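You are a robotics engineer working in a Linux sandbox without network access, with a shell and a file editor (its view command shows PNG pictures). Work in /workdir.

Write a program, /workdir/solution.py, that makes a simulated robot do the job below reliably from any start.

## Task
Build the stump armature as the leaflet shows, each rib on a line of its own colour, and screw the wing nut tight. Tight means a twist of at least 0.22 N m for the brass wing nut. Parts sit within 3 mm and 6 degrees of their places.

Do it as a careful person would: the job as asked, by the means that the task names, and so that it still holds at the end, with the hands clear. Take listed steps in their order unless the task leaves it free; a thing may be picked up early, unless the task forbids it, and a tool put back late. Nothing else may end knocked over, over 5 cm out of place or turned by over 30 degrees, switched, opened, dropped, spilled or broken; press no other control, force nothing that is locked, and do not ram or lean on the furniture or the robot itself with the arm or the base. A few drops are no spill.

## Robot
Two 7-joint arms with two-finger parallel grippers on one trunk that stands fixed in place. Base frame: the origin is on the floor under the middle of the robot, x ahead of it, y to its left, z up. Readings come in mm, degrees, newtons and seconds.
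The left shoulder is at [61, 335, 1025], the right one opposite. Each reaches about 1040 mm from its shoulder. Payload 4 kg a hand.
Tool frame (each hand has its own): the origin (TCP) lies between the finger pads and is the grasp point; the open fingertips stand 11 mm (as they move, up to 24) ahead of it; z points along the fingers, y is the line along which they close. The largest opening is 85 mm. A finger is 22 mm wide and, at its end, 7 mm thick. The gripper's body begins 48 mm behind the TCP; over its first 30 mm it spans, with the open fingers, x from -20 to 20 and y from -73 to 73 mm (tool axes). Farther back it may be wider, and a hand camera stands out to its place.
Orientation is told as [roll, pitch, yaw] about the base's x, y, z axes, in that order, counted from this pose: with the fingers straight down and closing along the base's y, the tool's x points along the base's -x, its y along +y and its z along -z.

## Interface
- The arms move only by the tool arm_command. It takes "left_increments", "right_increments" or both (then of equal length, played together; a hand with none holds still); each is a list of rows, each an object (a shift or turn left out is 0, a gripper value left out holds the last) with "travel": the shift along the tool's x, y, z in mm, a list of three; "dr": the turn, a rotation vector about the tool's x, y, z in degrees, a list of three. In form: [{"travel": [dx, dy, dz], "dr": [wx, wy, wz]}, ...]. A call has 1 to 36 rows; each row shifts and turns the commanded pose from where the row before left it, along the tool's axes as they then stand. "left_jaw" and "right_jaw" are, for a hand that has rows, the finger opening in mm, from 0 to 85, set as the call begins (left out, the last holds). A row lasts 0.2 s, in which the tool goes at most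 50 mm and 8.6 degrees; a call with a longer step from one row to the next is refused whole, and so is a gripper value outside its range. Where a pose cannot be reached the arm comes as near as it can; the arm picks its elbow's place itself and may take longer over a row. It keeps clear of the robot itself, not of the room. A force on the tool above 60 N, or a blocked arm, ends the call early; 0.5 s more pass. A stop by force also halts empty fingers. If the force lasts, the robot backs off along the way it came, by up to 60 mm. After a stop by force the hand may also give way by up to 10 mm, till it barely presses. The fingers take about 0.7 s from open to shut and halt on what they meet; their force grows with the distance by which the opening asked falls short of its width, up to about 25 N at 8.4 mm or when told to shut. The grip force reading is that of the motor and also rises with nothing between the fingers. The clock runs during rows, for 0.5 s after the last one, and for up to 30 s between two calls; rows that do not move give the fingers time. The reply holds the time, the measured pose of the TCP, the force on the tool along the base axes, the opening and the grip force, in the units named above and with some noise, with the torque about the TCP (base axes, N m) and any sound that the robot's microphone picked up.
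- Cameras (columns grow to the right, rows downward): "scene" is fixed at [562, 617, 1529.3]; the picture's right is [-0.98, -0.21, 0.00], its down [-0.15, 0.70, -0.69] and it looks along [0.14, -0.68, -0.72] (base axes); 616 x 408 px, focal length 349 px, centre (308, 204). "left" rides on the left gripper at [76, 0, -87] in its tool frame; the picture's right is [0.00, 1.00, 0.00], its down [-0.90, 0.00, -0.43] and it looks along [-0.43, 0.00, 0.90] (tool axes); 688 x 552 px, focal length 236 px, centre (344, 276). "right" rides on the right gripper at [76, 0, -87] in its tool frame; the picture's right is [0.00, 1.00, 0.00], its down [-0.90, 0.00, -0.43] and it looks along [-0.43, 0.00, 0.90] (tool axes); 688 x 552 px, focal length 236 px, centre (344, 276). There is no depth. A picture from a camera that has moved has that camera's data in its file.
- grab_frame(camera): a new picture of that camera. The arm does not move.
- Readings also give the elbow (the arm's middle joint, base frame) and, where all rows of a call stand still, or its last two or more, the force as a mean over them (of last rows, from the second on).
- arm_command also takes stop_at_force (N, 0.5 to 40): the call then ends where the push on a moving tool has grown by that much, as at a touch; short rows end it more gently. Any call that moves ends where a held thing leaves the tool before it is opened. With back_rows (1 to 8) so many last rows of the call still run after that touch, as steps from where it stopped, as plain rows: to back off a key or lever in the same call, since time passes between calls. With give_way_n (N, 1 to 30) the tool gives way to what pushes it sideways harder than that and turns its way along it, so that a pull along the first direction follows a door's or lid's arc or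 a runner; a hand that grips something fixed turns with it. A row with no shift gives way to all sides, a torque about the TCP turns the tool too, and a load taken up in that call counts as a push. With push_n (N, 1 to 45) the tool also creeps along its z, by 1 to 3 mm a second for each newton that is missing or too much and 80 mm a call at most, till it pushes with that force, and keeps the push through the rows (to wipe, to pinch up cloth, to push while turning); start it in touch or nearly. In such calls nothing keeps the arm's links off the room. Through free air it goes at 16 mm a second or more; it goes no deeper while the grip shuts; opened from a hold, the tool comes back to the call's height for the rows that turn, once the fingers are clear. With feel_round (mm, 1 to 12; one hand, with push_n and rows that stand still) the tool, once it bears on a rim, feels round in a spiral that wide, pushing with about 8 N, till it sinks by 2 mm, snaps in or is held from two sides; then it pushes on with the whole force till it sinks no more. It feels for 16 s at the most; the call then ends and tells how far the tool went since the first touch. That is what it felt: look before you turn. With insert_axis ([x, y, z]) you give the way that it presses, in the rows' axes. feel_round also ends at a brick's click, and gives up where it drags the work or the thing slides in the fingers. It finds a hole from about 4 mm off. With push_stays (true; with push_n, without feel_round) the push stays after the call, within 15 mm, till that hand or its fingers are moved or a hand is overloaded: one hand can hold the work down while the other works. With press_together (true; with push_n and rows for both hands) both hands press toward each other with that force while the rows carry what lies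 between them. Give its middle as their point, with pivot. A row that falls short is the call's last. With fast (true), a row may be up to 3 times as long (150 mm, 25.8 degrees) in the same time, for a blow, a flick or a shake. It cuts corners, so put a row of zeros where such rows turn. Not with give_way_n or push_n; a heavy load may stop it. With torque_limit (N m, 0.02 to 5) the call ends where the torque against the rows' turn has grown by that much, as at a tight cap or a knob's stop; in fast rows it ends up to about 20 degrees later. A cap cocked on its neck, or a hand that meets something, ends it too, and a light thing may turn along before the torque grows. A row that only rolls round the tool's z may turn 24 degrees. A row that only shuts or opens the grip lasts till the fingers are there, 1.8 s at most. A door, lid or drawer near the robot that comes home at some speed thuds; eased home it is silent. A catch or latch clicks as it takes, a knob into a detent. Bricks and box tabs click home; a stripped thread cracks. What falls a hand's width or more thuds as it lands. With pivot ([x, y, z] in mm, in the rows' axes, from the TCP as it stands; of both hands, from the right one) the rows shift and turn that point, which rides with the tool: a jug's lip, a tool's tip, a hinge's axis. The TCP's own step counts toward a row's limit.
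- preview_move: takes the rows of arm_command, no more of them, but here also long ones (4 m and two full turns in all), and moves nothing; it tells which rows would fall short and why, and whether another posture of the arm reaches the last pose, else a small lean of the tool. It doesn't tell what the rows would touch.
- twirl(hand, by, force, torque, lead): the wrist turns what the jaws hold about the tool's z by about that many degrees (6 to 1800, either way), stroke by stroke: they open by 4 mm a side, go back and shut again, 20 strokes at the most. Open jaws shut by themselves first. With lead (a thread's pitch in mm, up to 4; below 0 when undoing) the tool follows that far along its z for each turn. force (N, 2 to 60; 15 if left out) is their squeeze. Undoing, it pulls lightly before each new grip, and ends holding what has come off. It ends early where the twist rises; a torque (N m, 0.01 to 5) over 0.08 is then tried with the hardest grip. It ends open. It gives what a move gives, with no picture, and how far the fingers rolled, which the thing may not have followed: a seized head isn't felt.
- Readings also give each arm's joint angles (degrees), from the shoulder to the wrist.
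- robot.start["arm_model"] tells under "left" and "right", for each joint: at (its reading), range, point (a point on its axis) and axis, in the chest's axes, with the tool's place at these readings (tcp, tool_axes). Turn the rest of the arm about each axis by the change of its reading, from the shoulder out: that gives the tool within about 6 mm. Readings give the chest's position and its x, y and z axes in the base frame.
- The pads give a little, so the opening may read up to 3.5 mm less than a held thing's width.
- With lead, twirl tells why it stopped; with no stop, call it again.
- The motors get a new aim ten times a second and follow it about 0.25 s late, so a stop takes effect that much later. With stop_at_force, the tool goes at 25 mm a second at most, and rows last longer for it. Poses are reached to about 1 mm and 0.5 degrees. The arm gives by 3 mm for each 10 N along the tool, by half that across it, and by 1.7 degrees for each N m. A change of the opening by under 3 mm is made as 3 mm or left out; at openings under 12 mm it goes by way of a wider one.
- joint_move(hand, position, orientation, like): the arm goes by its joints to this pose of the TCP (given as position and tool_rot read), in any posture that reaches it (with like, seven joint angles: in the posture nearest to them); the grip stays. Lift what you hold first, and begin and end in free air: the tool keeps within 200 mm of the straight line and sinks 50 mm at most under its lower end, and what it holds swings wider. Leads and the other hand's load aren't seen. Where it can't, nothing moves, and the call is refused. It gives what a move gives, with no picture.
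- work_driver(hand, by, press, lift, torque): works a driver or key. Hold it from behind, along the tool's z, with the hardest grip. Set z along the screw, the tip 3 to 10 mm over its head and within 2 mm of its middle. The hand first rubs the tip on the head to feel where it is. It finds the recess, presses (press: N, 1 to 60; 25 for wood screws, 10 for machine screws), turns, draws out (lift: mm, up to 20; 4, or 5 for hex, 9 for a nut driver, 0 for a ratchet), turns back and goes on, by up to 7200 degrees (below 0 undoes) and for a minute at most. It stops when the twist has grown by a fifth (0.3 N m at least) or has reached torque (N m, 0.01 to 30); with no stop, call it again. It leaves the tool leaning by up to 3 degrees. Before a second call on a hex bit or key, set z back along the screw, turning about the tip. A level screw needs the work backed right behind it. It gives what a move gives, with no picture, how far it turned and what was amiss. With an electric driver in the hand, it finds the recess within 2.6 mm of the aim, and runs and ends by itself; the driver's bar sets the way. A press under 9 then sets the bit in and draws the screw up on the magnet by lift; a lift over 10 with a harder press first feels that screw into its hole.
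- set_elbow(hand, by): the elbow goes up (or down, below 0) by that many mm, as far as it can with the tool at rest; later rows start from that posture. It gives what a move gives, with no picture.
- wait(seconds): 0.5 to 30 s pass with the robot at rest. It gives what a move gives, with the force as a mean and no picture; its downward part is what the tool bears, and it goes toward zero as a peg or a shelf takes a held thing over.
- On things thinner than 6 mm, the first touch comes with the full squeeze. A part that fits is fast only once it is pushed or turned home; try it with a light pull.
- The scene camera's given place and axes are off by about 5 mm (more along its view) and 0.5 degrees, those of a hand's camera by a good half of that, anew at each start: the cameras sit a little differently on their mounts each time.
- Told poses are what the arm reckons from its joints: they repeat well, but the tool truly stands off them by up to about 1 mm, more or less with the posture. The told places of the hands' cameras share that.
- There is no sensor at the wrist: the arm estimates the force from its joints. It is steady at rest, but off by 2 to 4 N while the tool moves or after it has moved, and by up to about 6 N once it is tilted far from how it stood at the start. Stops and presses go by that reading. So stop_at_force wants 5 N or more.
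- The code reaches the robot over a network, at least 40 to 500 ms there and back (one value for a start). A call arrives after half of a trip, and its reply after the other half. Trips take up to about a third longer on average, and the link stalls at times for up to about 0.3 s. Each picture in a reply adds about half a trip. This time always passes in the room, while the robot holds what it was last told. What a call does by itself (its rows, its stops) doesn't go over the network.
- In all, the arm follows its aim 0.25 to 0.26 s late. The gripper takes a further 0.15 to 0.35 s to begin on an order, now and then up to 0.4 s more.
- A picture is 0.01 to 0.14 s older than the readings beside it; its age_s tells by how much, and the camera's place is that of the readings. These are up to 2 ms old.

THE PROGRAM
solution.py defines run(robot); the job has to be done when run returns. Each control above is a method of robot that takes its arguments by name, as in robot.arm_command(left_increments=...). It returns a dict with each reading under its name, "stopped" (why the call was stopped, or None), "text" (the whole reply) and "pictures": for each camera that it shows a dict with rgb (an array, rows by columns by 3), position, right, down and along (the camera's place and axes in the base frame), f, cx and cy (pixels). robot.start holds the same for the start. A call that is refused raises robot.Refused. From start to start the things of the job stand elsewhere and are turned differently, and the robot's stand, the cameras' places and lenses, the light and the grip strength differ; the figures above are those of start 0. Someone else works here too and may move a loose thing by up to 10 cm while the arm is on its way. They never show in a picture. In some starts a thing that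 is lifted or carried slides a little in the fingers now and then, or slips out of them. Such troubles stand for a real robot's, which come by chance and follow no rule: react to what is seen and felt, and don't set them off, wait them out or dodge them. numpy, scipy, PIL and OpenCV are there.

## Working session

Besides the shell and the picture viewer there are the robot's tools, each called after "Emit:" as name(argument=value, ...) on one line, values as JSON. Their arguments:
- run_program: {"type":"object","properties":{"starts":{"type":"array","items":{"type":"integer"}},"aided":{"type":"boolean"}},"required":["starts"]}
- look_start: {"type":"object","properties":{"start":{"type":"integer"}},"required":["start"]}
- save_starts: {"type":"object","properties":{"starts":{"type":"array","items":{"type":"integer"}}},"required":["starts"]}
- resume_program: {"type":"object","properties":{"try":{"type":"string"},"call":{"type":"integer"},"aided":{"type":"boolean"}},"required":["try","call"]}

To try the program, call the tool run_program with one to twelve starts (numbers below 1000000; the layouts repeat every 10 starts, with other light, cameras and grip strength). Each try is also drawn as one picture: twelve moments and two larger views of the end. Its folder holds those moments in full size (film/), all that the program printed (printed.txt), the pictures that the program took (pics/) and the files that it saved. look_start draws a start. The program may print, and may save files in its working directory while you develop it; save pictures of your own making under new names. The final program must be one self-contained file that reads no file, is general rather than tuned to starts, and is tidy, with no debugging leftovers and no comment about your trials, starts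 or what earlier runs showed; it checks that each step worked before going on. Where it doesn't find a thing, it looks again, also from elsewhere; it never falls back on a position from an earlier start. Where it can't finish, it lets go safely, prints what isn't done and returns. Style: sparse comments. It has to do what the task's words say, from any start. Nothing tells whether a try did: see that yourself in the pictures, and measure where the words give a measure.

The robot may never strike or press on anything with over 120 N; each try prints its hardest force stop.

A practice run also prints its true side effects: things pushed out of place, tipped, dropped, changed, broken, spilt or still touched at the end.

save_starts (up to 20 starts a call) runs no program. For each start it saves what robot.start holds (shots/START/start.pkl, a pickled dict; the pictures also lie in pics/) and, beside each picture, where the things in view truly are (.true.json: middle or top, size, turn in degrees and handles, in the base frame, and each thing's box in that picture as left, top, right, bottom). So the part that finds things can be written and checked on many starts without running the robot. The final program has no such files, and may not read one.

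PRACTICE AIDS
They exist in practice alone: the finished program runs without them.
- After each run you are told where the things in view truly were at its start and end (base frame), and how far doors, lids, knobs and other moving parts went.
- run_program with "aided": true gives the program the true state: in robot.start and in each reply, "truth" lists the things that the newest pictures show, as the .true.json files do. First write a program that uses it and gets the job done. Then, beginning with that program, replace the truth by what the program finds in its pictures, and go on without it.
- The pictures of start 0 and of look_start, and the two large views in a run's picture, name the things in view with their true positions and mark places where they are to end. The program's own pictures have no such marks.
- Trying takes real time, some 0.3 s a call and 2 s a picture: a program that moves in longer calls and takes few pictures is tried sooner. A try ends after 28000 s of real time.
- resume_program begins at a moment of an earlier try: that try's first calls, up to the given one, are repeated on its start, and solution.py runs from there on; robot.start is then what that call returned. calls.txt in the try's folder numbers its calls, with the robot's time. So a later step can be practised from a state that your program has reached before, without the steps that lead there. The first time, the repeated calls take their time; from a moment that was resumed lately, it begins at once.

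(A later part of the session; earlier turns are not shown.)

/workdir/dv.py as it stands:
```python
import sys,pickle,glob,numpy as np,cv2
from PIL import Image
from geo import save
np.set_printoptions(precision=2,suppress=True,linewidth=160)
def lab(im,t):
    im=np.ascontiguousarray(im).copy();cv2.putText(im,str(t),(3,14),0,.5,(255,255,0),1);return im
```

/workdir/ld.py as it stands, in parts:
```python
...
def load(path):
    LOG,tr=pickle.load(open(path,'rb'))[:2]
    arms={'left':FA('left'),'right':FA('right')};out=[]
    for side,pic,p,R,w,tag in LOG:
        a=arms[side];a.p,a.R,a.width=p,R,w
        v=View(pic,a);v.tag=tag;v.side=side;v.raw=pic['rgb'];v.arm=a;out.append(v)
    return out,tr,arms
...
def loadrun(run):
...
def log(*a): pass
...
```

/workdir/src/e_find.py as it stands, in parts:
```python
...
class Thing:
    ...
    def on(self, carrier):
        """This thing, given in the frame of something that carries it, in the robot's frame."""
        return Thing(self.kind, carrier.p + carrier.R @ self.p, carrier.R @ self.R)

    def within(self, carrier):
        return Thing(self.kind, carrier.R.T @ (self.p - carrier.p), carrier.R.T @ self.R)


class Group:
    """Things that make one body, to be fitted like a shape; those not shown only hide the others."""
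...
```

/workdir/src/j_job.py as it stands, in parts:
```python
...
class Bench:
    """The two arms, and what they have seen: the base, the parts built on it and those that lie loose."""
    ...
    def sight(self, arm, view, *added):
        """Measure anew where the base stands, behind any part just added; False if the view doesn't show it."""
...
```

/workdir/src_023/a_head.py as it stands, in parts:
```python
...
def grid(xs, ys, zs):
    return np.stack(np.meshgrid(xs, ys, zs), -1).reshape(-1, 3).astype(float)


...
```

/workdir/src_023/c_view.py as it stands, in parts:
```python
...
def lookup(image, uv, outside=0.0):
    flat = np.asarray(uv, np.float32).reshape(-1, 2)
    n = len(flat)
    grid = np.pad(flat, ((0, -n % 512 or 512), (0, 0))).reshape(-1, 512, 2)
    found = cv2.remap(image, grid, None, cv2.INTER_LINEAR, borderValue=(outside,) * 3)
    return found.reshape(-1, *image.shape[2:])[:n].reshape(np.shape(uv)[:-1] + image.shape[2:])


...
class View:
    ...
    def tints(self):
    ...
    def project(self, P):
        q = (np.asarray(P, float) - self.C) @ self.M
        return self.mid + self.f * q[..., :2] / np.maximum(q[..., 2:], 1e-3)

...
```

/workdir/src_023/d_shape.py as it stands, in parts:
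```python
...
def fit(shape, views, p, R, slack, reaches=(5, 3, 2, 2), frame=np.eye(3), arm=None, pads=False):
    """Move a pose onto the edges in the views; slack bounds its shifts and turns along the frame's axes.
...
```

```bash
cd /workdir; cat src/e_find.py src/z_dev.py exp3.py ld.py lg.sh tr.sh rs.py
```

```text
# ---------------------------------------------------------------- finding things

class Kind:
    """A sort of part.

    span: its width in the grip; period: the turn after which it looks the same; floor: the height on it that the
    fingers stay above; paint: the points that bear its tint; marks: those of them seen from above; halo: points
    beside it without that tint; rests: the ways it can lie; holds: where it can be gripped to be stood up.
    """

    def __init__(self, name, count, shape, tint, span, period=None, floor=0.0, paint=None, marks=None, halo=None,
                 sure=1.15, rests=(), holds=()):
        self.name, self.count, self.shape, self.tint = name, count, shape, tint
        self.span, self.period, self.floor = span, period, floor
        self.paint = shape.body if paint is None else paint
        self.marks = self.paint if marks is None else marks
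        self.halo, self.sure, self.rests, self.holds = halo, sure, rests, holds


class Thing:
    def __init__(self, kind, p, R):
        self.kind, self.p, self.R = kind, p, R
        self.stray = False

    @property
    def yaw(self):
        return azimuth(self.R[:, 0])

    @property
    def middle(self):
        return self.p + self.R @ self.kind.shape.middle

    @property
    def cloud(self):
        return self.p + np.concatenate([self.kind.shape.points[::3], self.kind.shape.body]) @ self.R.T

    @property
    def paint(self):
        return self.p + self.kind.paint @ self.R.T

    @property
    def lean(self):
        return float(np.degrees(np.arccos(np.clip(self.R[2, 2], -1, 1))))

    def turned(self, R):
        """The same thing with other axes about the same middle."""
        return Thing(self.kind, self.middle - R @ self.kind.shape.middle, R)

    def on(self, carrier):
        """This thing, given in the frame of something that carries it, in the robot's frame."""
        return Thing(self.kind, carrier.p + carrier.R @ self.p, carrier.R @ self.R)

    def within(self, carrier):
        return Thing(self.kind, carrier.R.T @ (self.p - carrier.p), carrier.R.T @ self.R)


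class Group:
    """Things that make one body, to be fitted like a shape; those not shown only hide the others."""

    def __init__(self, things, shown=None):
        self.things, self.shown = things, [things[i] for i in shown] if shown else things

    def edges(self, view, p, R):
        eye, points, tangents = (view.C - p) @ R, [], []
        for thing in self.shown:
            P, T = thing.kind.shape.edges(view, p + R @ thing.p, R @ thing.R)
            points.append(thing.p + P @ thing.R.T)
            tangents.append(T @ thing.R.T)
        P, T = np.concatenate(points), np.concatenate(tangents)
        for thing in self.things:
            shown = ~thing.kind.shape.covers((P - thing.p) @ thing.R, (eye - thing.p) @ thing.R)
            P, T = P[shown], T[shown]
        return P, T


def around(p, reach):
    return p[0] - reach, p[0] + reach, p[1] - reach, p[1] + reach


def refine(view, kind, p, R, slack, frame=np.eye(3), reaches=(4, 3, 2, 2)):
    """The best fit near a pose, begun from several turns of the thing about its own axis."""
    turns = {60: range(-30, 30, 10), 180: (-20, -10, 0, 10, 20), 360: (-4, 0, 4)}.get(kind.period, [0])
    axis = kind.shape.middle * [1, 1, 0]
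    fits = [fit(kind.shape, [view], p + R @ (axis - rot('z', a) @ axis), R @ rot('z', a), slack, reaches, frame)
            for a in turns]
    return max(fits, key=lambda f: f[2])


def spot(view, kind, area, z, yaws=None):
    """The things of a kind that stand in an area, the surest first."""
    poses = [(z, rot('z', a)) for a in yaws or range(0, kind.period or 1, 10)]
    tints = [(view.tints[kind.tint], kind.marks)]
    if kind.halo is not None:
        tints.append((1 - view.tints[kind.tint], kind.halo))
    found = []
    for score, p, R in scan(view, kind.shape, poses, area, tints):
        if score > 0.15:
            p, R, met = refine(view, kind, p, R, [15, 15, 0, 0, 0, 15 if kind.period else 0])
            log('spot', kind.name, p, azimuth(R[:, 0]), score, met)  #DEV
            if score + met > kind.sure:
                found.append((score + met, Thing(kind, p, R)))
    return [thing for _, thing in sorted(found, key=lambda f: -f[0])]


def colour(views, kind, P, R, blur=0.0):
    """The share of each set of painted points that falls on its tint; a rib counts by the face that it shows."""
    hit = seen = total = 0
    for view in views:
        weight, uv, shade = 1.0, view.project(P), view.tints[kind.tint] * view.free
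        if kind in RIBS:
            eye = view.C - P.mean(-2)
            facing = np.sum(eye * R[..., 1], -1) / np.linalg.norm(eye, axis=-1)
            weight = 0.03 + np.minimum(abs(facing), 0.4)
            uv = view.project(P + 4.5 * (np.sign(facing)[..., None] * R[..., 1])[..., None, :])
        hit += weight * lookup(cv2.GaussianBlur(shade, (0, 0), blur) if blur else shade, uv).mean(-1)
        seen += weight * lookup(view.free, uv).mean(-1)
        total += weight
    return hit / np.maximum(seen, 0.6 * np.maximum(total, 0.8))


def glimpse(views, kind, area):
    """Rough poses, the likeliest first, of things of a kind that stand or lie in an area."""
    turns = [rot('z', a) for a in range(0, kind.period or 1, 10)]
    turns += [rot('z', a) @ rest for rest in kind.rests for a in range(0, 360, 10)]
    poses = [(TABLE + z - (kind.shape.points @ R.T)[:, 2].min(), R) for R in turns for z in (0, 22)]
    hits = [hit for v in views for hit in scan(v, kind.shape, poses, area, [(v.tints[kind.tint], kind.paint)], 3)]
    best = []
    for score, p, R in sorted(hits, key=lambda hit: -hit[0]):
        thing = Thing(kind, p, R)
        if score > 0.1 and all(norm(thing.middle - other.middle) > 25 for other in best):
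            log('glimpse', kind.name, thing.middle, thing.lean, score)  #DEV
            best.append(thing)
    return best[:4]


def pin_down(views, rough, obstacles):
    """How sure the best pose near a rough one is, and that pose; it may neither float nor pierce anything."""
    kind, random, tree = rough.kind, np.random.default_rng(0), cKDTree(obstacles)
    paint, centre = random.permutation(kind.paint)[:40], kind.paint.mean(0)
    R, c, score = Rot.random(900, random_state=0).as_matrix(), np.tile(rough.paint.mean(0), (900, 1)), np.zeros(900)
    for step in np.geomspace(14, 1, 50):
        Q, d = spin(random.normal(0, step, c.shape)) @ R, c + random.normal(0, step * 0.7, c.shape)
        P = d[:, None] + (paint - centre) @ Q.transpose(0, 2, 1)
        new = colour(views, kind, P, Q, 1.5) * (P[..., 2].min(1) > TABLE - 2)
        better = new > score
        R[better], c[better], score[better] = Q[better], d[better], new[better]
    ranked, seeds = np.argsort(-score)[:400], []
    for i in ranked:
        if len(seeds) < 20 and all(R[i][:, 2] @ Q[:, 2] < 0.95 for _, Q in seeds):
            seeds.append((c[i], R[i]))
    if (kind.period or 0) > 60:
        seeds = [(p, Q @ rot('x', flip) @ rot('z', roll)) for p, Q in seeds[:720 // kind.period]
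                 for flip in (0, 180) for roll in range(0, kind.period, 30)] + seeds
    seeds += [(rough.paint.mean(0) + z * UP, spin(tilt * way(a)) @ rough.R)
              for tilt, z in ((0, 0), (12, 4), (24, 10)) for a in range(0, 360, 60 if tilt else 360)]

    def fitted(c, R, reaches):
        body = Group([Thing(kind, -centre, np.eye(3))])
        c, R, met = fit(body, views, c, R, [20, 20, 20, 25, 25, 25 * bool(kind.period)], reaches, R)
        thing = Thing(kind, c - R @ centre, R)
        height, gaps = thing.cloud[:, 2].min() - TABLE, tree.query(thing.cloud)[0]
        amiss = 0.05 * max(0, -2 - height) + 0.02 * max(0, min(height, gaps.min()) - 7) + np.mean(gaps < 3)
        return met + 0.5 * colour(views, kind, thing.paint, R) - amiss, c, R

    fits = sorted((fitted(c, R, (7, 4, 3)) for c, R in seeds), key=lambda f: -f[0])
    sure, c, R = max((fitted(c, R, (4, 3, 2, 2)) for _, c, R in fits[:8]), key=lambda f: f[0])
    return sure, tidied(Thing(kind, c - R @ centre, R))


def bore_shows(view, stub):
    """Whether the dark bore of a stub is seen in what was taken to be its top."""
    rim, middle = (lookup(view.light, view.project(stub.p + np.pad(P, ((0, 0), (0, 1)), constant_values=45) @ stub.R.T))
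                   for P in (ring(5.8, 12), np.concatenate([ring(r, 12) for r in (0, 1.5, 3)])))
    log('bore', np.median(rim) - middle.min())  #DEV
    return np.median(rim) - middle.min() > 0.35


def tidied(thing):
    """The same pose, quite upright if the thing stands on something; where both ends look alike, the upper is the top."""
    kind, R = thing.kind, thing.R
    if kind in (SPACERS, STUBS) and thing.lean > 90:
        R = R @ FLIP
    thing = thing.turned(R if kind.period else pointing(R[:, 2]))
    z = min((TABLE, RACK, DECK) if kind in RIBS else (TABLE, DECK), key=lambda z: abs(z - thing.p[2]))
    if thing.lean < (2 if kind in RIBS else 6) and abs(thing.p[2] - z) < 3:
        return Thing(kind, at(thing.p, z), rot('z', thing.yaw))
    return thing


def nearby(view, thing):
    """A thing that lies any way, moved to where a close view shows it; None if it isn't there."""
    centred = Thing(thing.kind, -thing.kind.shape.middle, np.eye(3))
    middle, _, met = fit(Group([centred]), [view], thing.middle, thing.R, [2, 2, 0.5, 1, 1, 2], (4, 3, 2))
    log('close', middle - thing.middle, met)  #DEV
    show(view, [(thing.kind.shape, thing.p + middle - thing.middle, thing.R)], 'close %.2f' % met)  #DEV
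    return Thing(thing.kind, thing.p + middle - thing.middle, thing.R) if met > 0.35 else None


def spot_rack(view, area):
    """The ribs in their rack, where all are turned alike."""
    def row(yaw):
        return [(kind, *hit) for kind in RIBS
                for hit in scan(view, kind.shape, [(RACK, rot('z', yaw))], area, [(view.tints[kind.tint], BAND)], 3)]

    rows = sorted(map(row, range(0, 360, 10)), key=lambda hits: -sum(hit[1] for hit in hits))[:3]
    rows = [[(kind, score, *fit(kind.shape, [view], p, R, FLAT)) for kind, score, p, R in hits] for hits in rows]
    best = max(rows, key=lambda hits: sum(hit[1] + hit[4] for hit in hits))
    log('rack', *[(np.round(h[2]).tolist(), round(h[1] + h[4], 2)) for h in best])  #DEV
    return [Thing(kind, p, R) for kind, score, p, R, met in best if score + met > 0.9]


def spot_base(view):
    marks = [np.array([r * way(a) for a in range(first, 360, 120) for r in (66, 76, 86, 96)]) for first in (0, 60)]
    tints = [(view.tints[name], P) for name, P in zip(('red', 'blue'), marks)]
    for _, p, R in scan(view, LINES, [(DECK, rot('z', a)) for a in range(0, 120, 5)], (560, 840, -280, 70), tints, 1):
        p, R, met = fit(LINES, [view], p, R, [30, 30, 8, 0, 0, 30], (6, 4, 3, 2))
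        if met > 0.6:
            return p, R


def girth(heights, span):
    return [(z * UP, way(a), span) for z in heights for a in range(0, 180, 30)]


BAND = grid(range(25, 36, 2), [0], range(113, 122, 3))
STRIPE = grid(range(24, 37, 4), [0], [*range(32, 99, 6), 112, 116, 120])
RIB_HOLDS = [((22.5, 0, z), way(0), 45) for z in (85, 90, 96)]
RIB_HOLDS += [((x, 0, z), way(90), 9) for x, z in ((30, 108), (16, 92), (34, 85), (16, 48), (34, 45), (16, 12))]
SPACERS = Kind('spacer', 3, SPACER, 'grey', 24, rests=[ON_EDGE], holds=girth([12, 17], 24))
LARGE_DISC = Kind('large disc', 1, LARGE, 'pale', 25, 60, floor=8.5)
SMALL_DISC = Kind('small disc', 2, SMALL, 'pale', 25, 60, floor=8.5)
CROWN = Kind('cap', 1, CAP, 'green', 27, floor=14)
RIBS = RED_RIB, BLUE_RIB = [Kind(f'{tint} rib', 3, shape, tint, 9, 360, paint=STRIPE, marks=BAND,
                                 rests=[ON_EDGE, ON_EDGE.T, *(rot('y', a) for a in edges)], holds=RIB_HOLDS)
                            for tint, shape, edges in (('red', RED, (-90, 105)), ('blue', BLUE, (-90, 79, 117)))]
WING_NUT = Kind('wing nut', 1, NUT, 'brass', 41.5, 180, sure=0.9, rests=[rot('x', 101)],
                holds=[(13 * UP, way(0), 41.5), (5 * UP, way(90), 17.5)])
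STUBS = Kind('stub', 3, STUB, 'brown', 18.5, halo=np.pad(ring(19, 12), ((0, 0), (0, 1))), rests=[ON_EDGE],
             holds=girth([22, 32], 18.5))
BASE, POST = Kind('base', 1, LINES, None, 0), Kind('rod', 1, ROD, 'grey', 0)
STRIPES = [grid((58, 105), (-6, 6), [0]) @ rot('z', a).T for a in range(0, 360, 60)]
SLOT = grid(range(-14, 96, 6), range(-24, 25, 6), [19])
SHELF = grid(range(490, 900, 20), [485], range(750, 855, 20))
WALL = grid(range(300, 1000, 35), [-780], range(750, 1250, 35))
LEAFLET = [890, 0, TABLE] + grid([0], range(-420, 60, 20), range(0, 400, 20)) @ rot('y', 17).T
PAINTED = grid((20, 40), (-6, 6), (28, 124))
BOARD = np.array([r * way(a) for r in range(48, 109, 6) for a in range(0, 360, 3)])


import pickle,time as _time
from PIL import Image as _Image
_LOG=open('log.txt','w');_V=[];_IM=[];_T=[0]
def log(*a):
    print('%.0f'%_T[0],*[np.round(x,1).tolist() if isinstance(x,np.ndarray) else round(float(x),2) if isinstance(x,(float,np.floating)) else x for x in a],file=_LOG,flush=True)
def trace(s,what,p,R,opt=None):
    e=unspin(s.R@R.T);_T[0]=s.reply['t']
    log('  ',s.side[0],what,np.round(p,1),'err',s.p-p,e,'F',s.force,'T',s.reply[s.side+'_torque'][2],'w',s.width,s.joints.round().astype(int).tolist(),opt or '',(s.stopped or '')[:75], s.reply.get('sound','') or '')
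def keep(v,arm):
    v.n=len(_V);_V.append((arm.side,v.p,v.R,v.width,arm.mount.copy(),arm.wood,_T[0]))
def show(v,items,text,centre=None,size=None):
    sh,p,R=items[0];c=p+R@sh.middle if centre is None else centre
    half=min(250,max(25,.5*v.f*(size or 1.27*norm(sh.points.max(0)-sh.points.min(0)))/max(60,(c-v.C)@v.M[:,2])))
    sc=240/(2*half);x0,y0=np.round(v.project(c)-half)
    M=np.array([[sc,0,-x0*sc+(sc-1)/2],[0,sc,-y0*sc+(sc-1)/2]])
    im=cv2.warpAffine((np.clip(np.clip(v.rgb,0,9)**.7/1.35,0,1)*255).astype(np.uint8),M,(240,240),flags=cv2.INTER_CUBIC)
    for sh,p,R in items:
        P,_=sh.edges(v,p,R)
        for q in np.round(v.project(p+P@R.T)@M[:,:2].T+M[:,2]).astype(int):
            if 0<=q[0]<240 and 0<=q[1]<240: im[q[1],q[0]]=(0,255,0)
    cv2.putText(im,'%d %s'%(v.n,text),(2,12),0,.42,(255,0,0),1);_IM.append(im)
def dump():
    pickle.dump(_V,open('views.pkl','wb'))
    for j in range(0,len(_IM),32):
        ims=_IM[j:j+32];W=np.zeros((240*((len(ims)+7)//8),240*8,3),np.uint8)
        for k,i in enumerate(ims): W[240*(k//8):240*(k//8+1),240*(k%8):240*(k%8+1)]=i
        _Image.fromarray(W).save('fits%d.jpg'%(j//32),quality=88)
def truth(robot,name,rep=None):
    return [t for t in (rep or robot.start).get('truth',[]) if name in t['name']]
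_ST={};RESUME=None
def _pk(t): return (t.kind.name,t.p,t.R)
def _up(t): return Thing(next(k for k in [*globals().values()] if isinstance(k,Kind) and k.name==t[0]),t[1],t[2])
def skip(job,n):
    if RESUME and n<RESUME['n']: return True
    _ST[n]=dict(n=n,t=_T[0],arms={a.side:(a.mount,a.wood,a.aim,a.aim_R) for a in (job.left,job.right)},base=job.base and _pk(job.base),slots=[_pk(t) for t in job.slots],loose=[_pk(t) for t in job.loose],built=[_pk(t) for t in job.built],busy=job.busy.side)
    pickle.dump(_ST,open('states.pkl','wb'));log('STEP',n)
def resume(job):
    if not RESUME: return False
    for a in (job.left,job.right): a.mount,a.wood=RESUME['arms'][a.side][:2]
    job.base,job.slots,job.loose,job.built,job.busy=_up(RESUME['base']),[_up(t) for t in RESUME.get('slots',[])],[_up(t) for t in RESUME['loose']],[_up(t) for t in RESUME['built']],getattr(job,RESUME['busy'])
    return True

import random
_play=Arm.play;DROP=[None];TR=[[]];PDROP={'spacer':.15,'large disc':.1,'small disc':.1,'cap':.25,'red rib':.45,'blue rib':.45,'wing nut':.6,'stub':.35}
def play(self,poses,jaw=None,**o):
    if DROP[0] is not None and self.held and len(poses)>3 and not o:
        k=min(DROP[0],len(poses)-2);DROP[0]=None
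        _play(self,poses[:k-1]);h=self.held;self.held=None
        _play(self,poses[k-1:k+2],self.width+14);log('DROP',h.kind.name,k,h.on(self).p)
        self.held=h;_play(self,[(self.aim,self.aim_R)],0)
    return _play(self,poses,jaw,**o)
Arm.play=play
_look=Arm.look
def look(self):
    class P:
        def __init__(s,r): s.r=r
        def grab_frame(s,**k):
            r=s.r.grab_frame(**k);TR.append(r.get('truth',[]));return r
    r=self.robot;self.robot=P(r)
    try: return _look(self)
    finally: self.robot=r
Arm.look=look
_fetch=Job.fetch;DONE=set()
def fetch(self,arm,kind,grasps):
    _fetch(self,arm,kind,grasps)
    if len(self.built) not in DONE:
        DONE.add(len(self.built))
        if random.random()<PDROP[kind.name]: DROP[0]=random.randint(4,15)
Job.fetch=fetch
_hunt=Job.hunt
def hunt(self,arm,kind,lost):
    t=None
    try: t=_hunt(self,arm,kind,lost);return t
    finally:
        key={'cap':'crown'}.get(kind.name,kind.name.split()[0])
        c=[x for T in TR[-3:] for x in T if key in x['name']]
        log('HUNTED',kind.name,t and t.middle,t and t.lean,'truth',sorted({tuple(x['centre']) for x in c},key=lambda p:norm(np.array(p)-t.middle) if t else 0)[:1 if t else 4])
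        pickle.dump(TR,open('truths.pkl','wb'))
Job.hunt=hunt

_skip0=skip
def skip(job,n):
    if n==11 and random.random()<.4:
        d=60*way(random.uniform(0,360));log('DROP fake rack shift',d)
        for t in {id(t):t for t in job.slots+[t for t in job.loose if t.kind in RIBS and not t.stray]}.values(): t.p=t.p+d
    return _skip0(job,n)
from dv import *
import glob as _g
for _f in sorted(_g.glob('/workdir/src/[a-y]_*.py')): exec(compile(open(_f).read(),_f,'exec'))
class FA:
    def __init__(s,side): s.side=side;s.mount=np.zeros(6);s.wood=None
def load(path):
    LOG,tr=pickle.load(open(path,'rb'))[:2]
    arms={'left':FA('left'),'right':FA('right')};out=[]
    for side,pic,p,R,w,tag in LOG:
        a=arms[side];a.p,a.R,a.width=p,R,w
        v=View(pic,a);v.tag=tag;v.side=side;v.raw=pic['rgb'];v.arm=a;out.append(v)
    return out,tr,arms
S6=[10,11,12,13,14,15,16,18]
def T(tr,name): return [t for t in tr if name in t['name']]
def pick(vs,side,tag): return [v for v in vs if v.side==side and v.tag.startswith(tag)]
def u8(x,lo,hi): return (np.clip((x-lo)/(hi-lo),0,1)*255).astype(np.uint8)
def overlay(v,items,half=None,sc=4,c=None,size=None):
    c=items[0][1]+items[0][2]@items[0][0].points.mean(0) if c is None else c
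    uv=v.project(c);half=half or 50
    x0,y0=np.round(uv-half).astype(int)
    if size: sc=size/(2*half)
    M=np.array([[sc,0,-x0*sc+(sc-1)/2],[0,sc,-y0*sc+(sc-1)/2]])
    im=cv2.warpAffine(u8(np.clip(v.rgb,0,9)**.7,0,1.35),M,(int(2*half*sc),)*2,flags=cv2.INTER_CUBIC)
    for sh,p,R in items:
        P,_=sh.edges(v,p,R)
        if len(P)==0: continue
        for q in v.project(p+P@R.T)@M[:,:2].T+M[:,2]: cv2.circle(im,tuple(np.round(q).astype(int).tolist()),1,(0,255,0),-1)
    return im
def loadc(s):
    vs,tr,arms=load('runs/006_start%d/log.pkl'%s)
    B=T(tr,'base')[0];b=at(B['centre'],764)
    for side in ('left','right'):
        V=pick(vs,side,'base')+pick(vs,side,'survey')[:1]
        p,R,q=fit(LINES,V,b,rot('z',B['yaw']),[30,30,0,0,0,30],(8,5,3,2),arm=arms[side])
        p,R,q=fit(LINES,V,p,R,[30,30,2,0,0,30],(8,6,4,3,2,2),arm=arms[side],pads=True)
        for v in vs:
            if v.side==side: v.remount(arms[side].mount);v.free=v.past_hand(v.free.shape)
        arms[side].base=p,R,q
    return vs,tr,arms
def loadrun(run):
    import geo,os
    d=glob.glob('/workdir/runs/%s*'%run)[0]
    meta=pickle.load(open(d+'/views.pkl','rb'))
    files=[f for f in sorted(glob.glob(d+'/pics/*.png'),key=lambda f:int(os.path.basename(f).split('_')[0])) if not os.path.basename(f).startswith('000') and 'scene' not in f][-len(meta):]
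    st=pickle.load(open(d+'/state.pkl','rb')) if os.path.exists(d+'/state.pkl') else {}
    class L:
        def __len__(s): return len(meta)
        def __getitem__(s,i):
            side,p,R,w,mount,wood,t=meta[i][:7]
            a=FA(side);a.p,a.R,a.width,a.mount,a.wood=p,R,w,st[side][0] if side in st else mount,wood
            if side in st: a.base,a.yaw=st[side][2:4]
            pic=geo.cam(files[i]);v=View(pic,a);v.raw=pic['rgb'];v.arm=a;v.side=side;v.t=t;v.n=i;v.file=files[i];return v
    return L()
def log(*a): pass
def show(*a,**k): pass
#!/bin/sh
# lg.sh RUN : the events of a run
grep -E 'STEP|DROP|AGAIN|HUNTED|stand up|close|^[0-9]+ down|REFUSED|Error|Failed|60 N|blocked|over the limit' runs/$1/log.txt | awk '/STEP/{s=$0;next}{if(s)print s;s="";print}' | sed 's/\.[0-9]*\([],)]\)/\1/g; s/err.* F / F /' | cut -c1-${2:-170}
#!/bin/sh
# tr.sh RUN t0 t1 : compact trace
awk -v a=$2 -v b=$3 '$1>=a && $1<=b' runs/$1/log.txt | python3 -c "
import sys,re
for l in sys.stdin:
    l=re.sub(r'-?\d+\.\d+',lambda m:('%.0f' if abs(float(m[0]))>20 else '%.1f')%float(m[0]) if abs(float(m[0]))>1.5 or ' play ' not in l else '%.0f'%float(m[0]),l).replace(', ',',').replace('-0,','0,').replace('-0]','0]').replace('[0,0,0]','0').replace('(right hand): ','').replace('(left hand): ','').replace('stopped in row','STOP').replace('the force on the tool','F')
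    print(re.sub(' +',' ',l).strip()[:${4:-190}])"
#!/usr/bin/env python3
"""rs.py RUN STEP [extra.py] : solution.py that resumes at a step of a run; prints the call number"""
import sys,pickle,base64,os
run,step=sys.argv[1],int(sys.argv[2])
os.system('./mk.sh')
st=pickle.load(open('runs/%s/states.pkl'%run,'rb'))[step]
calls=[l.split() for l in open('runs/%s/calls.txt'%run)]
c=[c for c in calls if c[3]!='grab_frame' and float(c[1])<=st['t']+0.35][-1]
s=open('solution.py').read()+'\nimport base64\nRESUME=pickle.loads(base64.b64decode(%r))\n'%base64.b64encode(pickle.dumps(st))
for f in sys.argv[3:]: s+=open(f).read()
open('solution.py','w').write(s)
print('try',run,'call',c,'t',st['t'])
```

```bash
cd /workdir; ls runs | tail -20; for s in 70 72 79; do echo == $s; grep -E 'STEP|deck|placed (red|blue)|AGAIN|DROP|square' runs/025_start$s/log.txt | sed -n '/STEP 8/,/STEP 14/p' | cut -c1-130 | head -70; done
```

```text
022_start57
022_start58
022_start59
023_start60
023_start62
023_start63
023_start64
023_start65
023_start67
023_start68
023_start69
024_start62
025_start70
025_start71
025_start72
025_start73
025_start74
025_start76
025_start78
025_start79
== 70
263 STEP 8
305 deck 21.57 in [28.1, -0.2, 21.7]
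315 deck 21.87 in [28.4, -0.2, 21.9]
326 deck 21.14 in [29.1, -0.3, 21.6]
337 deck 21.38 in [28.9, -0.6, 21.5]
338 AGAIN a rib did not go into its slots
360 AGAIN the red rib is not where it was
421 deck 0.76 in [22.8, 0.0, 0.3]
437 placed red rib [-0.5, -0.7, 0.0] [-0.2, 0.4, -0.0] 0.89
437 square 0.01 0.04
437 STEP 9
462 deck 34.66 in [29.3, 0.4, 34.4]
470 deck 33.06 in [29.3, 0.7, 32.7]
480 deck 28.9 in [29.7, 0.0, 28.7]
491 deck 27.56 in [29.0, 0.5, 27.1]
492 AGAIN a rib did not go into its slots
529 deck 8.7 in [25.7, 0.2, 8.5]
536 placed red rib [1.9, 0.6, 0.0] [0.4, -0.3, 1.0] 0.8
536 square -0.03 0.14
546 deck 0.3 in [22.9, 0.1, -0.2]
554 placed red rib [0.3, 0.5, 0.0] [0.5, -0.4, 1.3] 0.81
554 square 0.03 -0.0
554 STEP 10
570 DROP red rib 10 [682.9, -176.7, 809.9]
572 AGAIN the red rib slipped out
695 deck 0.35 in [23.0, -0.3, -0.2]
708 placed red rib [-0.3, -0.3, 0.0] [0.3, 0.1, 0.1] 0.82
708 square 0.47 -0.81
708 STEP 11
722 DROP blue rib 7 [697.5, -276.4, 809.9]
724 AGAIN the blue rib slipped out
905 deck 0.71 in [23.0, -0.1, 0.3]
917 placed blue rib [0.1, 0.0, 0.0] [0.1, -0.2, 0.5] 0.81
917 square -0.09 -0.68
917 STEP 12
943 deck 0.43 in [22.1, 0.1, -0.1]
959 placed blue rib [-0.1, -0.2, 0.0] [-0.2, 0.6, 0.3] 0.88
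959 square -0.23 -0.4
959 STEP 13
984 deck 0.73 in [23.7, -0.2, 0.4]
991 placed blue rib [-1.0, 0.7, 0.0] [0.6, 0.6, 1.4] 0.82
991 square 0.63 -1.13
991 STEP 14
== 72
388 STEP 8
432 deck 20.91 in [28.3, -0.1, 20.3]
441 deck 21.62 in [28.9, -0.6, 20.7]
450 deck 20.48 in [28.2, -0.6, 20.2]
460 deck 20.96 in [27.9, 0.3, 20.1]
473 placed red rib [1.3, 0.5, 0.0] [-0.1, -0.1, -0.0] 0.67
473 square -0.08 0.69
473 STEP 9
498 deck 0.59 in [24.6, -0.4, 0.1]
505 placed red rib [0.6, -0.1, 0.0] [0.0, -0.0, -0.1] 0.95
505 square 0.03 0.67
505 STEP 10
518 DROP red rib 10 [695.9, -166.5, 809.6]
520 AGAIN the red rib slipped out
582 AGAIN the arm met something on its way
613 AGAIN the red rib is not where it was
725 deck 21.0 in [33.6, 0.1, 20.2]
734 deck 21.87 in [33.6, 0.6, 21.6]
744 deck 21.36 in [34.0, 0.8, 20.2]
755 deck 21.39 in [34.1, 0.7, 21.2]
756 AGAIN a rib did not go into its slots
791 deck 22.06 in [33.5, 0.8, 21.3]
800 deck 22.48 in [33.5, 0.9, 21.4]
808 deck 21.33 in [33.2, 0.2, 20.1]
818 deck 1.34 in [23.2, 0.3, 0.4]
832 placed red rib [0.4, -0.7, 0.0] [0.1, 0.1, -0.3] 0.83
832 square 0.72 -0.95
832 STEP 11
859 deck 20.29 in [29.5, 0.6, 20.3]
869 deck 20.87 in [29.4, 0.7, 20.3]
880 deck 19.69 in [39.6, 0.7, 19.6]
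888 deck 20.25 in [29.8, 1.1, 20.3]
890 AGAIN a rib did not go into its slots
907 AGAIN the blue rib is not where it was
971 deck 0.52 in [25.9, 1.2, 0.3]
978 placed blue rib [-0.0, -0.7, 0.0] [0.1, -0.1, 0.2] 0.84
978 square 1.07 -2.32
989 deck 0.3 in [23.7, 1.0, -0.0]
996 placed blue rib [-0.8, -1.6, 0.0] [0.2, 0.3, -1.3] 0.87
996 square -1.25 -0.61
996 STEP 12
1022 deck 0.61 in [21.7, -0.2, 0.2]
1039 placed blue rib [-0.7, 0.2, 0.0] [0.1, 0.5, 0.5] 0.93
1039 square -0.17 -0.44
1039 STEP 13
1059 deck 23.1 in [38.7, -1.8, 23.2]
1068 deck 23.8 in [28.3, 0.8, 23.1]
1078 deck 22.27 in [28.0, 1.0, 22.4]
1085 placed blue rib [-0.3, 0.3, 0.0] [0.1, -0.8, 0.6] 0.7
1085 square 1.24 -1.84
1095 deck 0.3 in [22.1, -0.1, 0.0]
1102 placed blue rib [-0.9, -0.5, 0.0] [0.4, -0.2, -0.2] 0.69
1102 square -0.42 -1.37
1102 STEP 14
== 79
296 STEP 8
343 deck 0.24 in [26.2, -0.4, -0.1]
359 placed red rib [-0.3, -0.6, 0.0] [0.1, 0.2, 0.6] 0.86
359 square 0.03 0.06
359 STEP 9
388 deck 3.68 in [25.7, -0.4, 3.1]
396 placed red rib [0.9, 0.6, 0.0] [0.1, -0.1, 0.6] 0.94
396 square -0.12 0.37
396 STEP 10
411 DROP red rib 6 [683.8, -229.0, 809.8]
413 AGAIN the red rib slipped out
482 deck 6.07 in [27.3, -0.3, 5.5]
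495 placed red rib [0.2, 0.6, 0.0] [-0.1, -0.1, -0.4] 0.77
495 square -0.36 1.02
495 DROP fake rack shift [59.5, 7.8, 0.0]
495 STEP 11
502 AGAIN the rack is not where it was
523 DROP blue rib 13 [696.8, -136.1, 811.5]
525 AGAIN the blue rib slipped out
595 AGAIN the blue rib slipped out
762 deck 29.58 in [44.2, 0.6, 30.4]
770 deck 29.57 in [44.4, 0.6, 30.0]
781 deck 27.95 in [44.7, 1.5, 28.9]
789 deck 27.87 in [45.1, 0.9, 28.7]
792 AGAIN a rib did not go into its slots
813 AGAIN the blue rib is not where it was
882 deck 10.72 in [26.2, 0.4, 10.5]
890 placed blue rib [2.2, -0.2, 0.0] [-0.1, 0.4, -0.0] 0.82
890 square 0.12 0.88
903 deck 0.3 in [22.0, -0.2, -0.1]
912 placed blue rib [0.3, -0.1, 0.0] [-0.1, 0.1, 0.1] 0.78
912 square 0.64 0.12
912 STEP 12
942 deck 0.49 in [25.1, -0.1, 0.2]
959 placed blue rib [0.1, -0.3, 0.0] [-0.2, 0.3, 0.2] 0.7
959 square 0.04 0.06
959 STEP 13
978 DROP blue rib 15 [701.3, -129.8, 809.7]
979 AGAIN the blue rib slipped out
1156 deck 0.73 in [24.0, -1.6, 0.8]
1165 placed blue rib [-0.5, 0.9, 0.0] [0.3, 0.5, 0.8] 0.82
1165 square -0.33 0.43
1165 STEP 14
```

```bash
cd /workdir; ./tr.sh 025_start70 263 340 170; cat t29.py
```

```text
263 l play [627,-80,985] err [2.0,1,-1] [1,0,0] F [2.2,1,1.7] T -0 w 70 [36,32,1,102,4,-8,-4]
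263 sight [673,-113,764] [-0.4,-0.2,0.0] 0.1 0.7
263 placed small disc [0.1,-0.3,0.0] [0.0,0.0,-0.1] 0.8
263 STEP 8
265 l play [629,-79,1060] err [-1,-1,2] 0 F [1,1,1.8] T -0 w 70 [35,25,-1,96,4,4,-4]
268 l play [564,150,1061] err [-1,0,-1] 0 F [2.9,1,1] T -0 w 70 [-50,22,-71,121,18,0,8]
272 l jump [500,380,1060] err [-0.1,-0.4,-0.4] [-0.0,0.0,-0.1] F [2.5,0.1,1.8] T -0.2 w 70 [-8,12,0,92,-1,67,8]
275 r play [619,-132,985] err [0,-1,-1] 0 F [0,1,-1] T -0 w 70 [15,26,-7,91,6,38,-4]
275 sight [673,-114,764] [-0.1,-0.9,-0.0] 0.1 0.8
275 fetch red rib [715,-302,746] -0.6 17.6
279 r play [749,-303,975] err [0,1,0] 0 F [0,-1,0] T -0 w 50 [2,48,-1,47,1,73,-4]
280 r play [749,-303,916] err [1,0,-1] 0 F [1,1,-1] T -0 w 50 [2,50,-1,54,1,64,-4]
280 spot red rib [715,-303,746] -0.3 0.7 0.9
282 r play [753,-303,887] err 0 0 F [1,1,0] T -0 w 22 [2,52,-1,56,1,60,-3]
284 r play [753,-303,857] err 0 0 F [0,1,0] T -0 w 22 [2,54,-1,58,1,57,-3] {'stop_at_force': 8}
286 r play [753,-303,857] err 0 0 F [0,1,0] T -0 w 8.9 [2,54,-1,58,1,57,-3]
296 r play [579,-79,921] err [-1,0,-1] 0 F [0,2.0,-1] T 0 w 8.9 [9,52,-32,55,15,85,126]
296 sight [673,-114,764] [-0.2,0.6,0.1] -0.0 1.0
298 r play [581,-79,897] err [0,0,1] 0 F [1,0,0] T 0 w 8.9 [9,54,-31,56,16,82,125]
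299 r play [581,-79,863] err [0,1,33] 0 F [0,-1,0] T 0 w 8.9 [9,54,-31,56,16,82,125] {'stop_at_force': 6} STOP 5 F changed by as much as
300 r play [585,-80,897] err [-1,-1,0] 0 F [0,1,0] T 0 w 8.9 [9,55,-31,55,16,83,127]
301 r play [585,-80,897] err [0,-1,0] 0 F [0,0,1] T -0 w 8.9 [9,55,-31,55,16,84,127]
302 r play [585,-80,897] err [0,1,-1] 0 F [0,1,0] T -0 w 8.9 [9,54,-31,55,16,83,126]
305 r play [618,-93,897] err [-7.0,3.2,0] 0 F [-2.5,1.8,0] T 0 w 8.9 [9,58,-30,48,16,87,128] {'stop_at_force': 7} STOP 8 F changed by as much as
305 deck 22 in [28,-0.2,22]
307 r play [579,-78,921] err [0,-1,0] 0 F [0,1,-1] T 0 w 8.9 [9,53,-32,54,15,86,126]
307 sight [673,-114,764] [0.1,0.1,0.0] 0.0 1.0
308 r play [581,-79,897] err [0,-1,0] 0 F [-1,1,-1.6] T 0 w 8.9 [9,54,-32,56,16,83,126]
310 r play [581,-79,863] err [0,0,33] 0 F 0 T 0 w 8.9 [9,54,-32,56,16,82,126] {'stop_at_force': 6} STOP 5 F changed by as much as
311 r play [585,-80,897] err [0,-1,0] 0 F [1.7,0,0] T -0 w 8.9 [9,55,-31,55,16,83,126]
312 r play [585,-80,897] err 0 0 F [1,0,0] T 0 w 8.9 [9,55,-31,55,16,84,126]
315 r play [618,-93,897] err [-6.9,3.3,0] 0 F [-2.7,0,-1] T -0 w 8.9 [9,58,-31,48,17,87,128] {'stop_at_force': 7} STOP 8 F changed by as much as
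315 deck 22 in [28,-0.2,22]
317 r play [579,-78,921] err [0,-1,0] 0 F [0,0,-1] T -0 w 8.9 [9,53,-32,54,15,86,125]
317 sight [673,-113,764] [0.1,0.2,0.0] -0.0 1.0
318 r play [581,-78,897] err [0,-1,0] 0 F [1,1,1] T 0 w 8.9 [9,54,-32,56,16,82,126]
320 r play [581,-78,863] err [0,0,33] 0 F 0 T 0 w 8.9 [9,54,-32,56,16,82,126] {'stop_at_force': 6} STOP 5 F changed by as much as
321 r play [585,-80,896] err [-1,1,0] 0 F [0,0,1] T -0 w 8.9 [9,55,-31,55,16,83,126]
322 r play [585,-80,896] err [1,0,0] 0 F [-1,0,1] T 0 w 8.9 [9,55,-31,55,16,83,126]
323 r play [585,-80,896] err 0 0 F [0,0,-1] T 0 w 8.9 [9,54,-32,56,16,83,126]
326 r play [618,-92,896] err [-7.2,2.9,1] 0 F [1,1.6,0] T 0 w 8.9 [9,58,-31,48,16,87,129] {'stop_at_force': 7} STOP 8 F changed by as much as
326 deck 21 in [29,-0.3,22]
327 r play [579,-78,921] err [0,0,-1] 0 F [0,0,-1.7] T -0 w 8.9 [9,53,-32,54,15,85,126]
327 sight [673,-114,764] [0.1,-0.2,-0.0] 0.0 1.0
329 r play [581,-79,897] err [1,0,0] 0 F [0,1,-1] T 0 w 8.9 [9,54,-32,56,16,82,126]
331 r play [581,-79,863] err [1,0,33] 0 F [0,1,0] T 0 w 8.9 [9,54,-32,56,16,82,126] {'stop_at_force': 6} STOP 5 F changed by as much as
332 r play [585,-80,896] err [0,-1,0] 0 F [0,1,-1] T 0 w 8.9 [9,55,-31,55,16,84,126]
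333 r play [585,-80,896] err [0,-1,0] 0 F [-1,1,-1] T 0 w 8.9 [9,55,-31,55,16,84,126]
334 r play [585,-80,896] err 0 0 F [0,0,-1] T 0 w 8.9 [9,54,-31,55,16,83,126]
337 r play [618,-93,896] err [-7.0,3.3,0] 0 F [-1.8,0,0] T 0 w 8.9 [9,58,-31,48,17,87,129] {'stop_at_force': 7} STOP 8 F changed by as much as
337 deck 21 in [29,-0.6,22]
338 r play [579,-78,921] err 0 0 F [0,1,-1.8] T -0 w 8.9 [9,53,-32,54,16,86,126]
338 AGAIN a rib did not go into its slots
"""t29.py RUN:t[:x,y,z] ... : crops of the last views before those times"""
from ld import *
rows=[]
for a in sys.argv[1:]:
    run,t,c,*n=a.split(':');L=loadrun(run);meta=pickle.load(open('runs/%s/views.pkl'%run,'rb'));c=np.array(eval(c),float)
    for i in [i for i in range(len(L)) if meta[i][6]<=float(t)+.6][-int(n[0] if n else 3):]:
        v=L[i];rows.append(lab(overlay(v,[],c=c,half=int(min(260,110*v.f/max(60,(c-v.C)@v.M[:,2]))),size=400),'%s %d t%d'%(run[-2:],i,meta[i][6]))[:400,:400])
rows=[np.pad(r,((0,400-r.shape[0]),(0,400-r.shape[1]),(0,0))) for r in rows];rows+=[rows[0]*0]*(-len(rows)%4)
Image.fromarray(np.vstack([np.hstack(rows[i:i+4]) for i in range(0,len(rows),4)])).save('v/a.jpg',quality=90)
```

```bash
cd /workdir; cat > t41.py <<'E'
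"""t41.py RUN... : radial multi-start for each 'placed rib'"""
from ld import *
import re,multiprocessing as mp
KN={k.name:k for k in list(globals().values()) if isinstance(k,Kind)}
def up(t): return Thing(KN[t[0]],t[1],t[2])
def one(run):
    out=[]
    L=loadrun(run);meta=pickle.load(open('runs/%s/views.pkl'%run,'rb'));ST=pickle.load(open('runs/%s/states.pkl'%run,'rb'))
    step=None
    for l in open('runs/%s/log.txt'%run):
        w=l.split()
        if len(w)>2 and w[1]=='STEP': step=int(w[2])
        if len(w)>3 and w[1]=='placed' and w[3]=='rib' and step<14 and step+1 in ST:
            t=float(w[0]);i=[i for i in range(len(L)) if meta[i][6]<=t+.6][-1];v=L[i]
            B=Bench.__new__(Bench);S=ST[step+1];B.base=up(S['base']);B.built=[up(x) for x in S['built']];part=B.built.pop()
            v.arm.held=None;B.sight(v.arm,v,part)
            due=part.on(B.base);body=Group([x.within(part) for x in [part]+B.built],shown=[0]);res=[]
            for d in range(0,57,7):
                p,R,met=fit(body,[v],due.p+d*due.R[:,0],due.R,[8,3,0,1,3,3],(5,3,2,2),due.R)
                P=p+grid(range(24,37,3),[-2,2],[122])@R.T
                tint=lookup(v.tints[part.kind.tint],v.project(P)).mean()
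                res.append(((p-due.p)@due.R[:,0],met,tint))
            b=max(res,key=lambda r:r[1]+.5*r[2]);far=max([r for r in res if abs(r[0]-b[0])>3],key=lambda r:r[1]+.5*r[2])
            out.append('%s t%d %s first %.1f %.2f %.2f best %.1f %.2f %.2f next %.1f %.2f %.2f margin %.2f'%(run,t,part.kind.name,*res[0],*b,*far,b[1]+.5*b[2]-far[1]-.5*far[2]))
    return out
with mp.Pool(8) as P:
    R=sum(P.map(one,sys.argv[1:]),[])
print(len(R))
for r in R:
    w=r.split()
    if abs(float(w[9]))>2.5 or float(w[-1])<.25: print(r)
E
nproc; time python3 t41.py $(ls runs | grep -E '^02[235]')
```

```text
2
129
022_start57 t470 blue rib first 2.2 0.78 1.00 best 3.4 0.81 1.00 next 14.1 0.56 0.37 margin 0.56
025_start70 t959 blue rib first -0.0 0.88 1.00 best -0.0 0.88 1.00 next 5.1 0.79 0.78 margin 0.21
025_start71 t854 blue rib first 0.8 0.76 1.00 best 0.8 0.76 1.00 next 3.9 0.63 0.83 margin 0.22
025_start72 t473 red rib first 1.0 0.61 0.00 best 17.1 0.92 1.00 next 25.8 0.83 0.40 margin 0.39
025_start72 t1085 blue rib first -0.3 0.68 0.00 best 14.8 0.80 1.00 next 8.3 0.70 0.60 margin 0.30
025_start72 t1102 blue rib first -1.1 0.67 0.36 best 8.9 0.80 1.00 next -1.1 0.67 0.36 margin 0.45
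025_start74 t446 red rib first -1.0 0.83 1.00 best -1.0 0.83 1.00 next 2.9 0.74 0.78 margin 0.20
025_start74 t869 blue rib first -0.1 0.86 1.00 best -0.1 0.86 1.00 next 4.4 0.78 0.80 margin 0.19
025_start79 t890 blue rib first 2.5 0.80 1.00 best 3.8 0.80 1.00 next 14.4 0.66 0.27 margin 0.51
025_start79 t1165 blue rib first -0.9 0.80 1.00 best -0.9 0.80 1.00 next 3.0 0.75 0.86 margin 0.12
real	0m39.039s
user	1m15.208s
sys	0m0.801s
```

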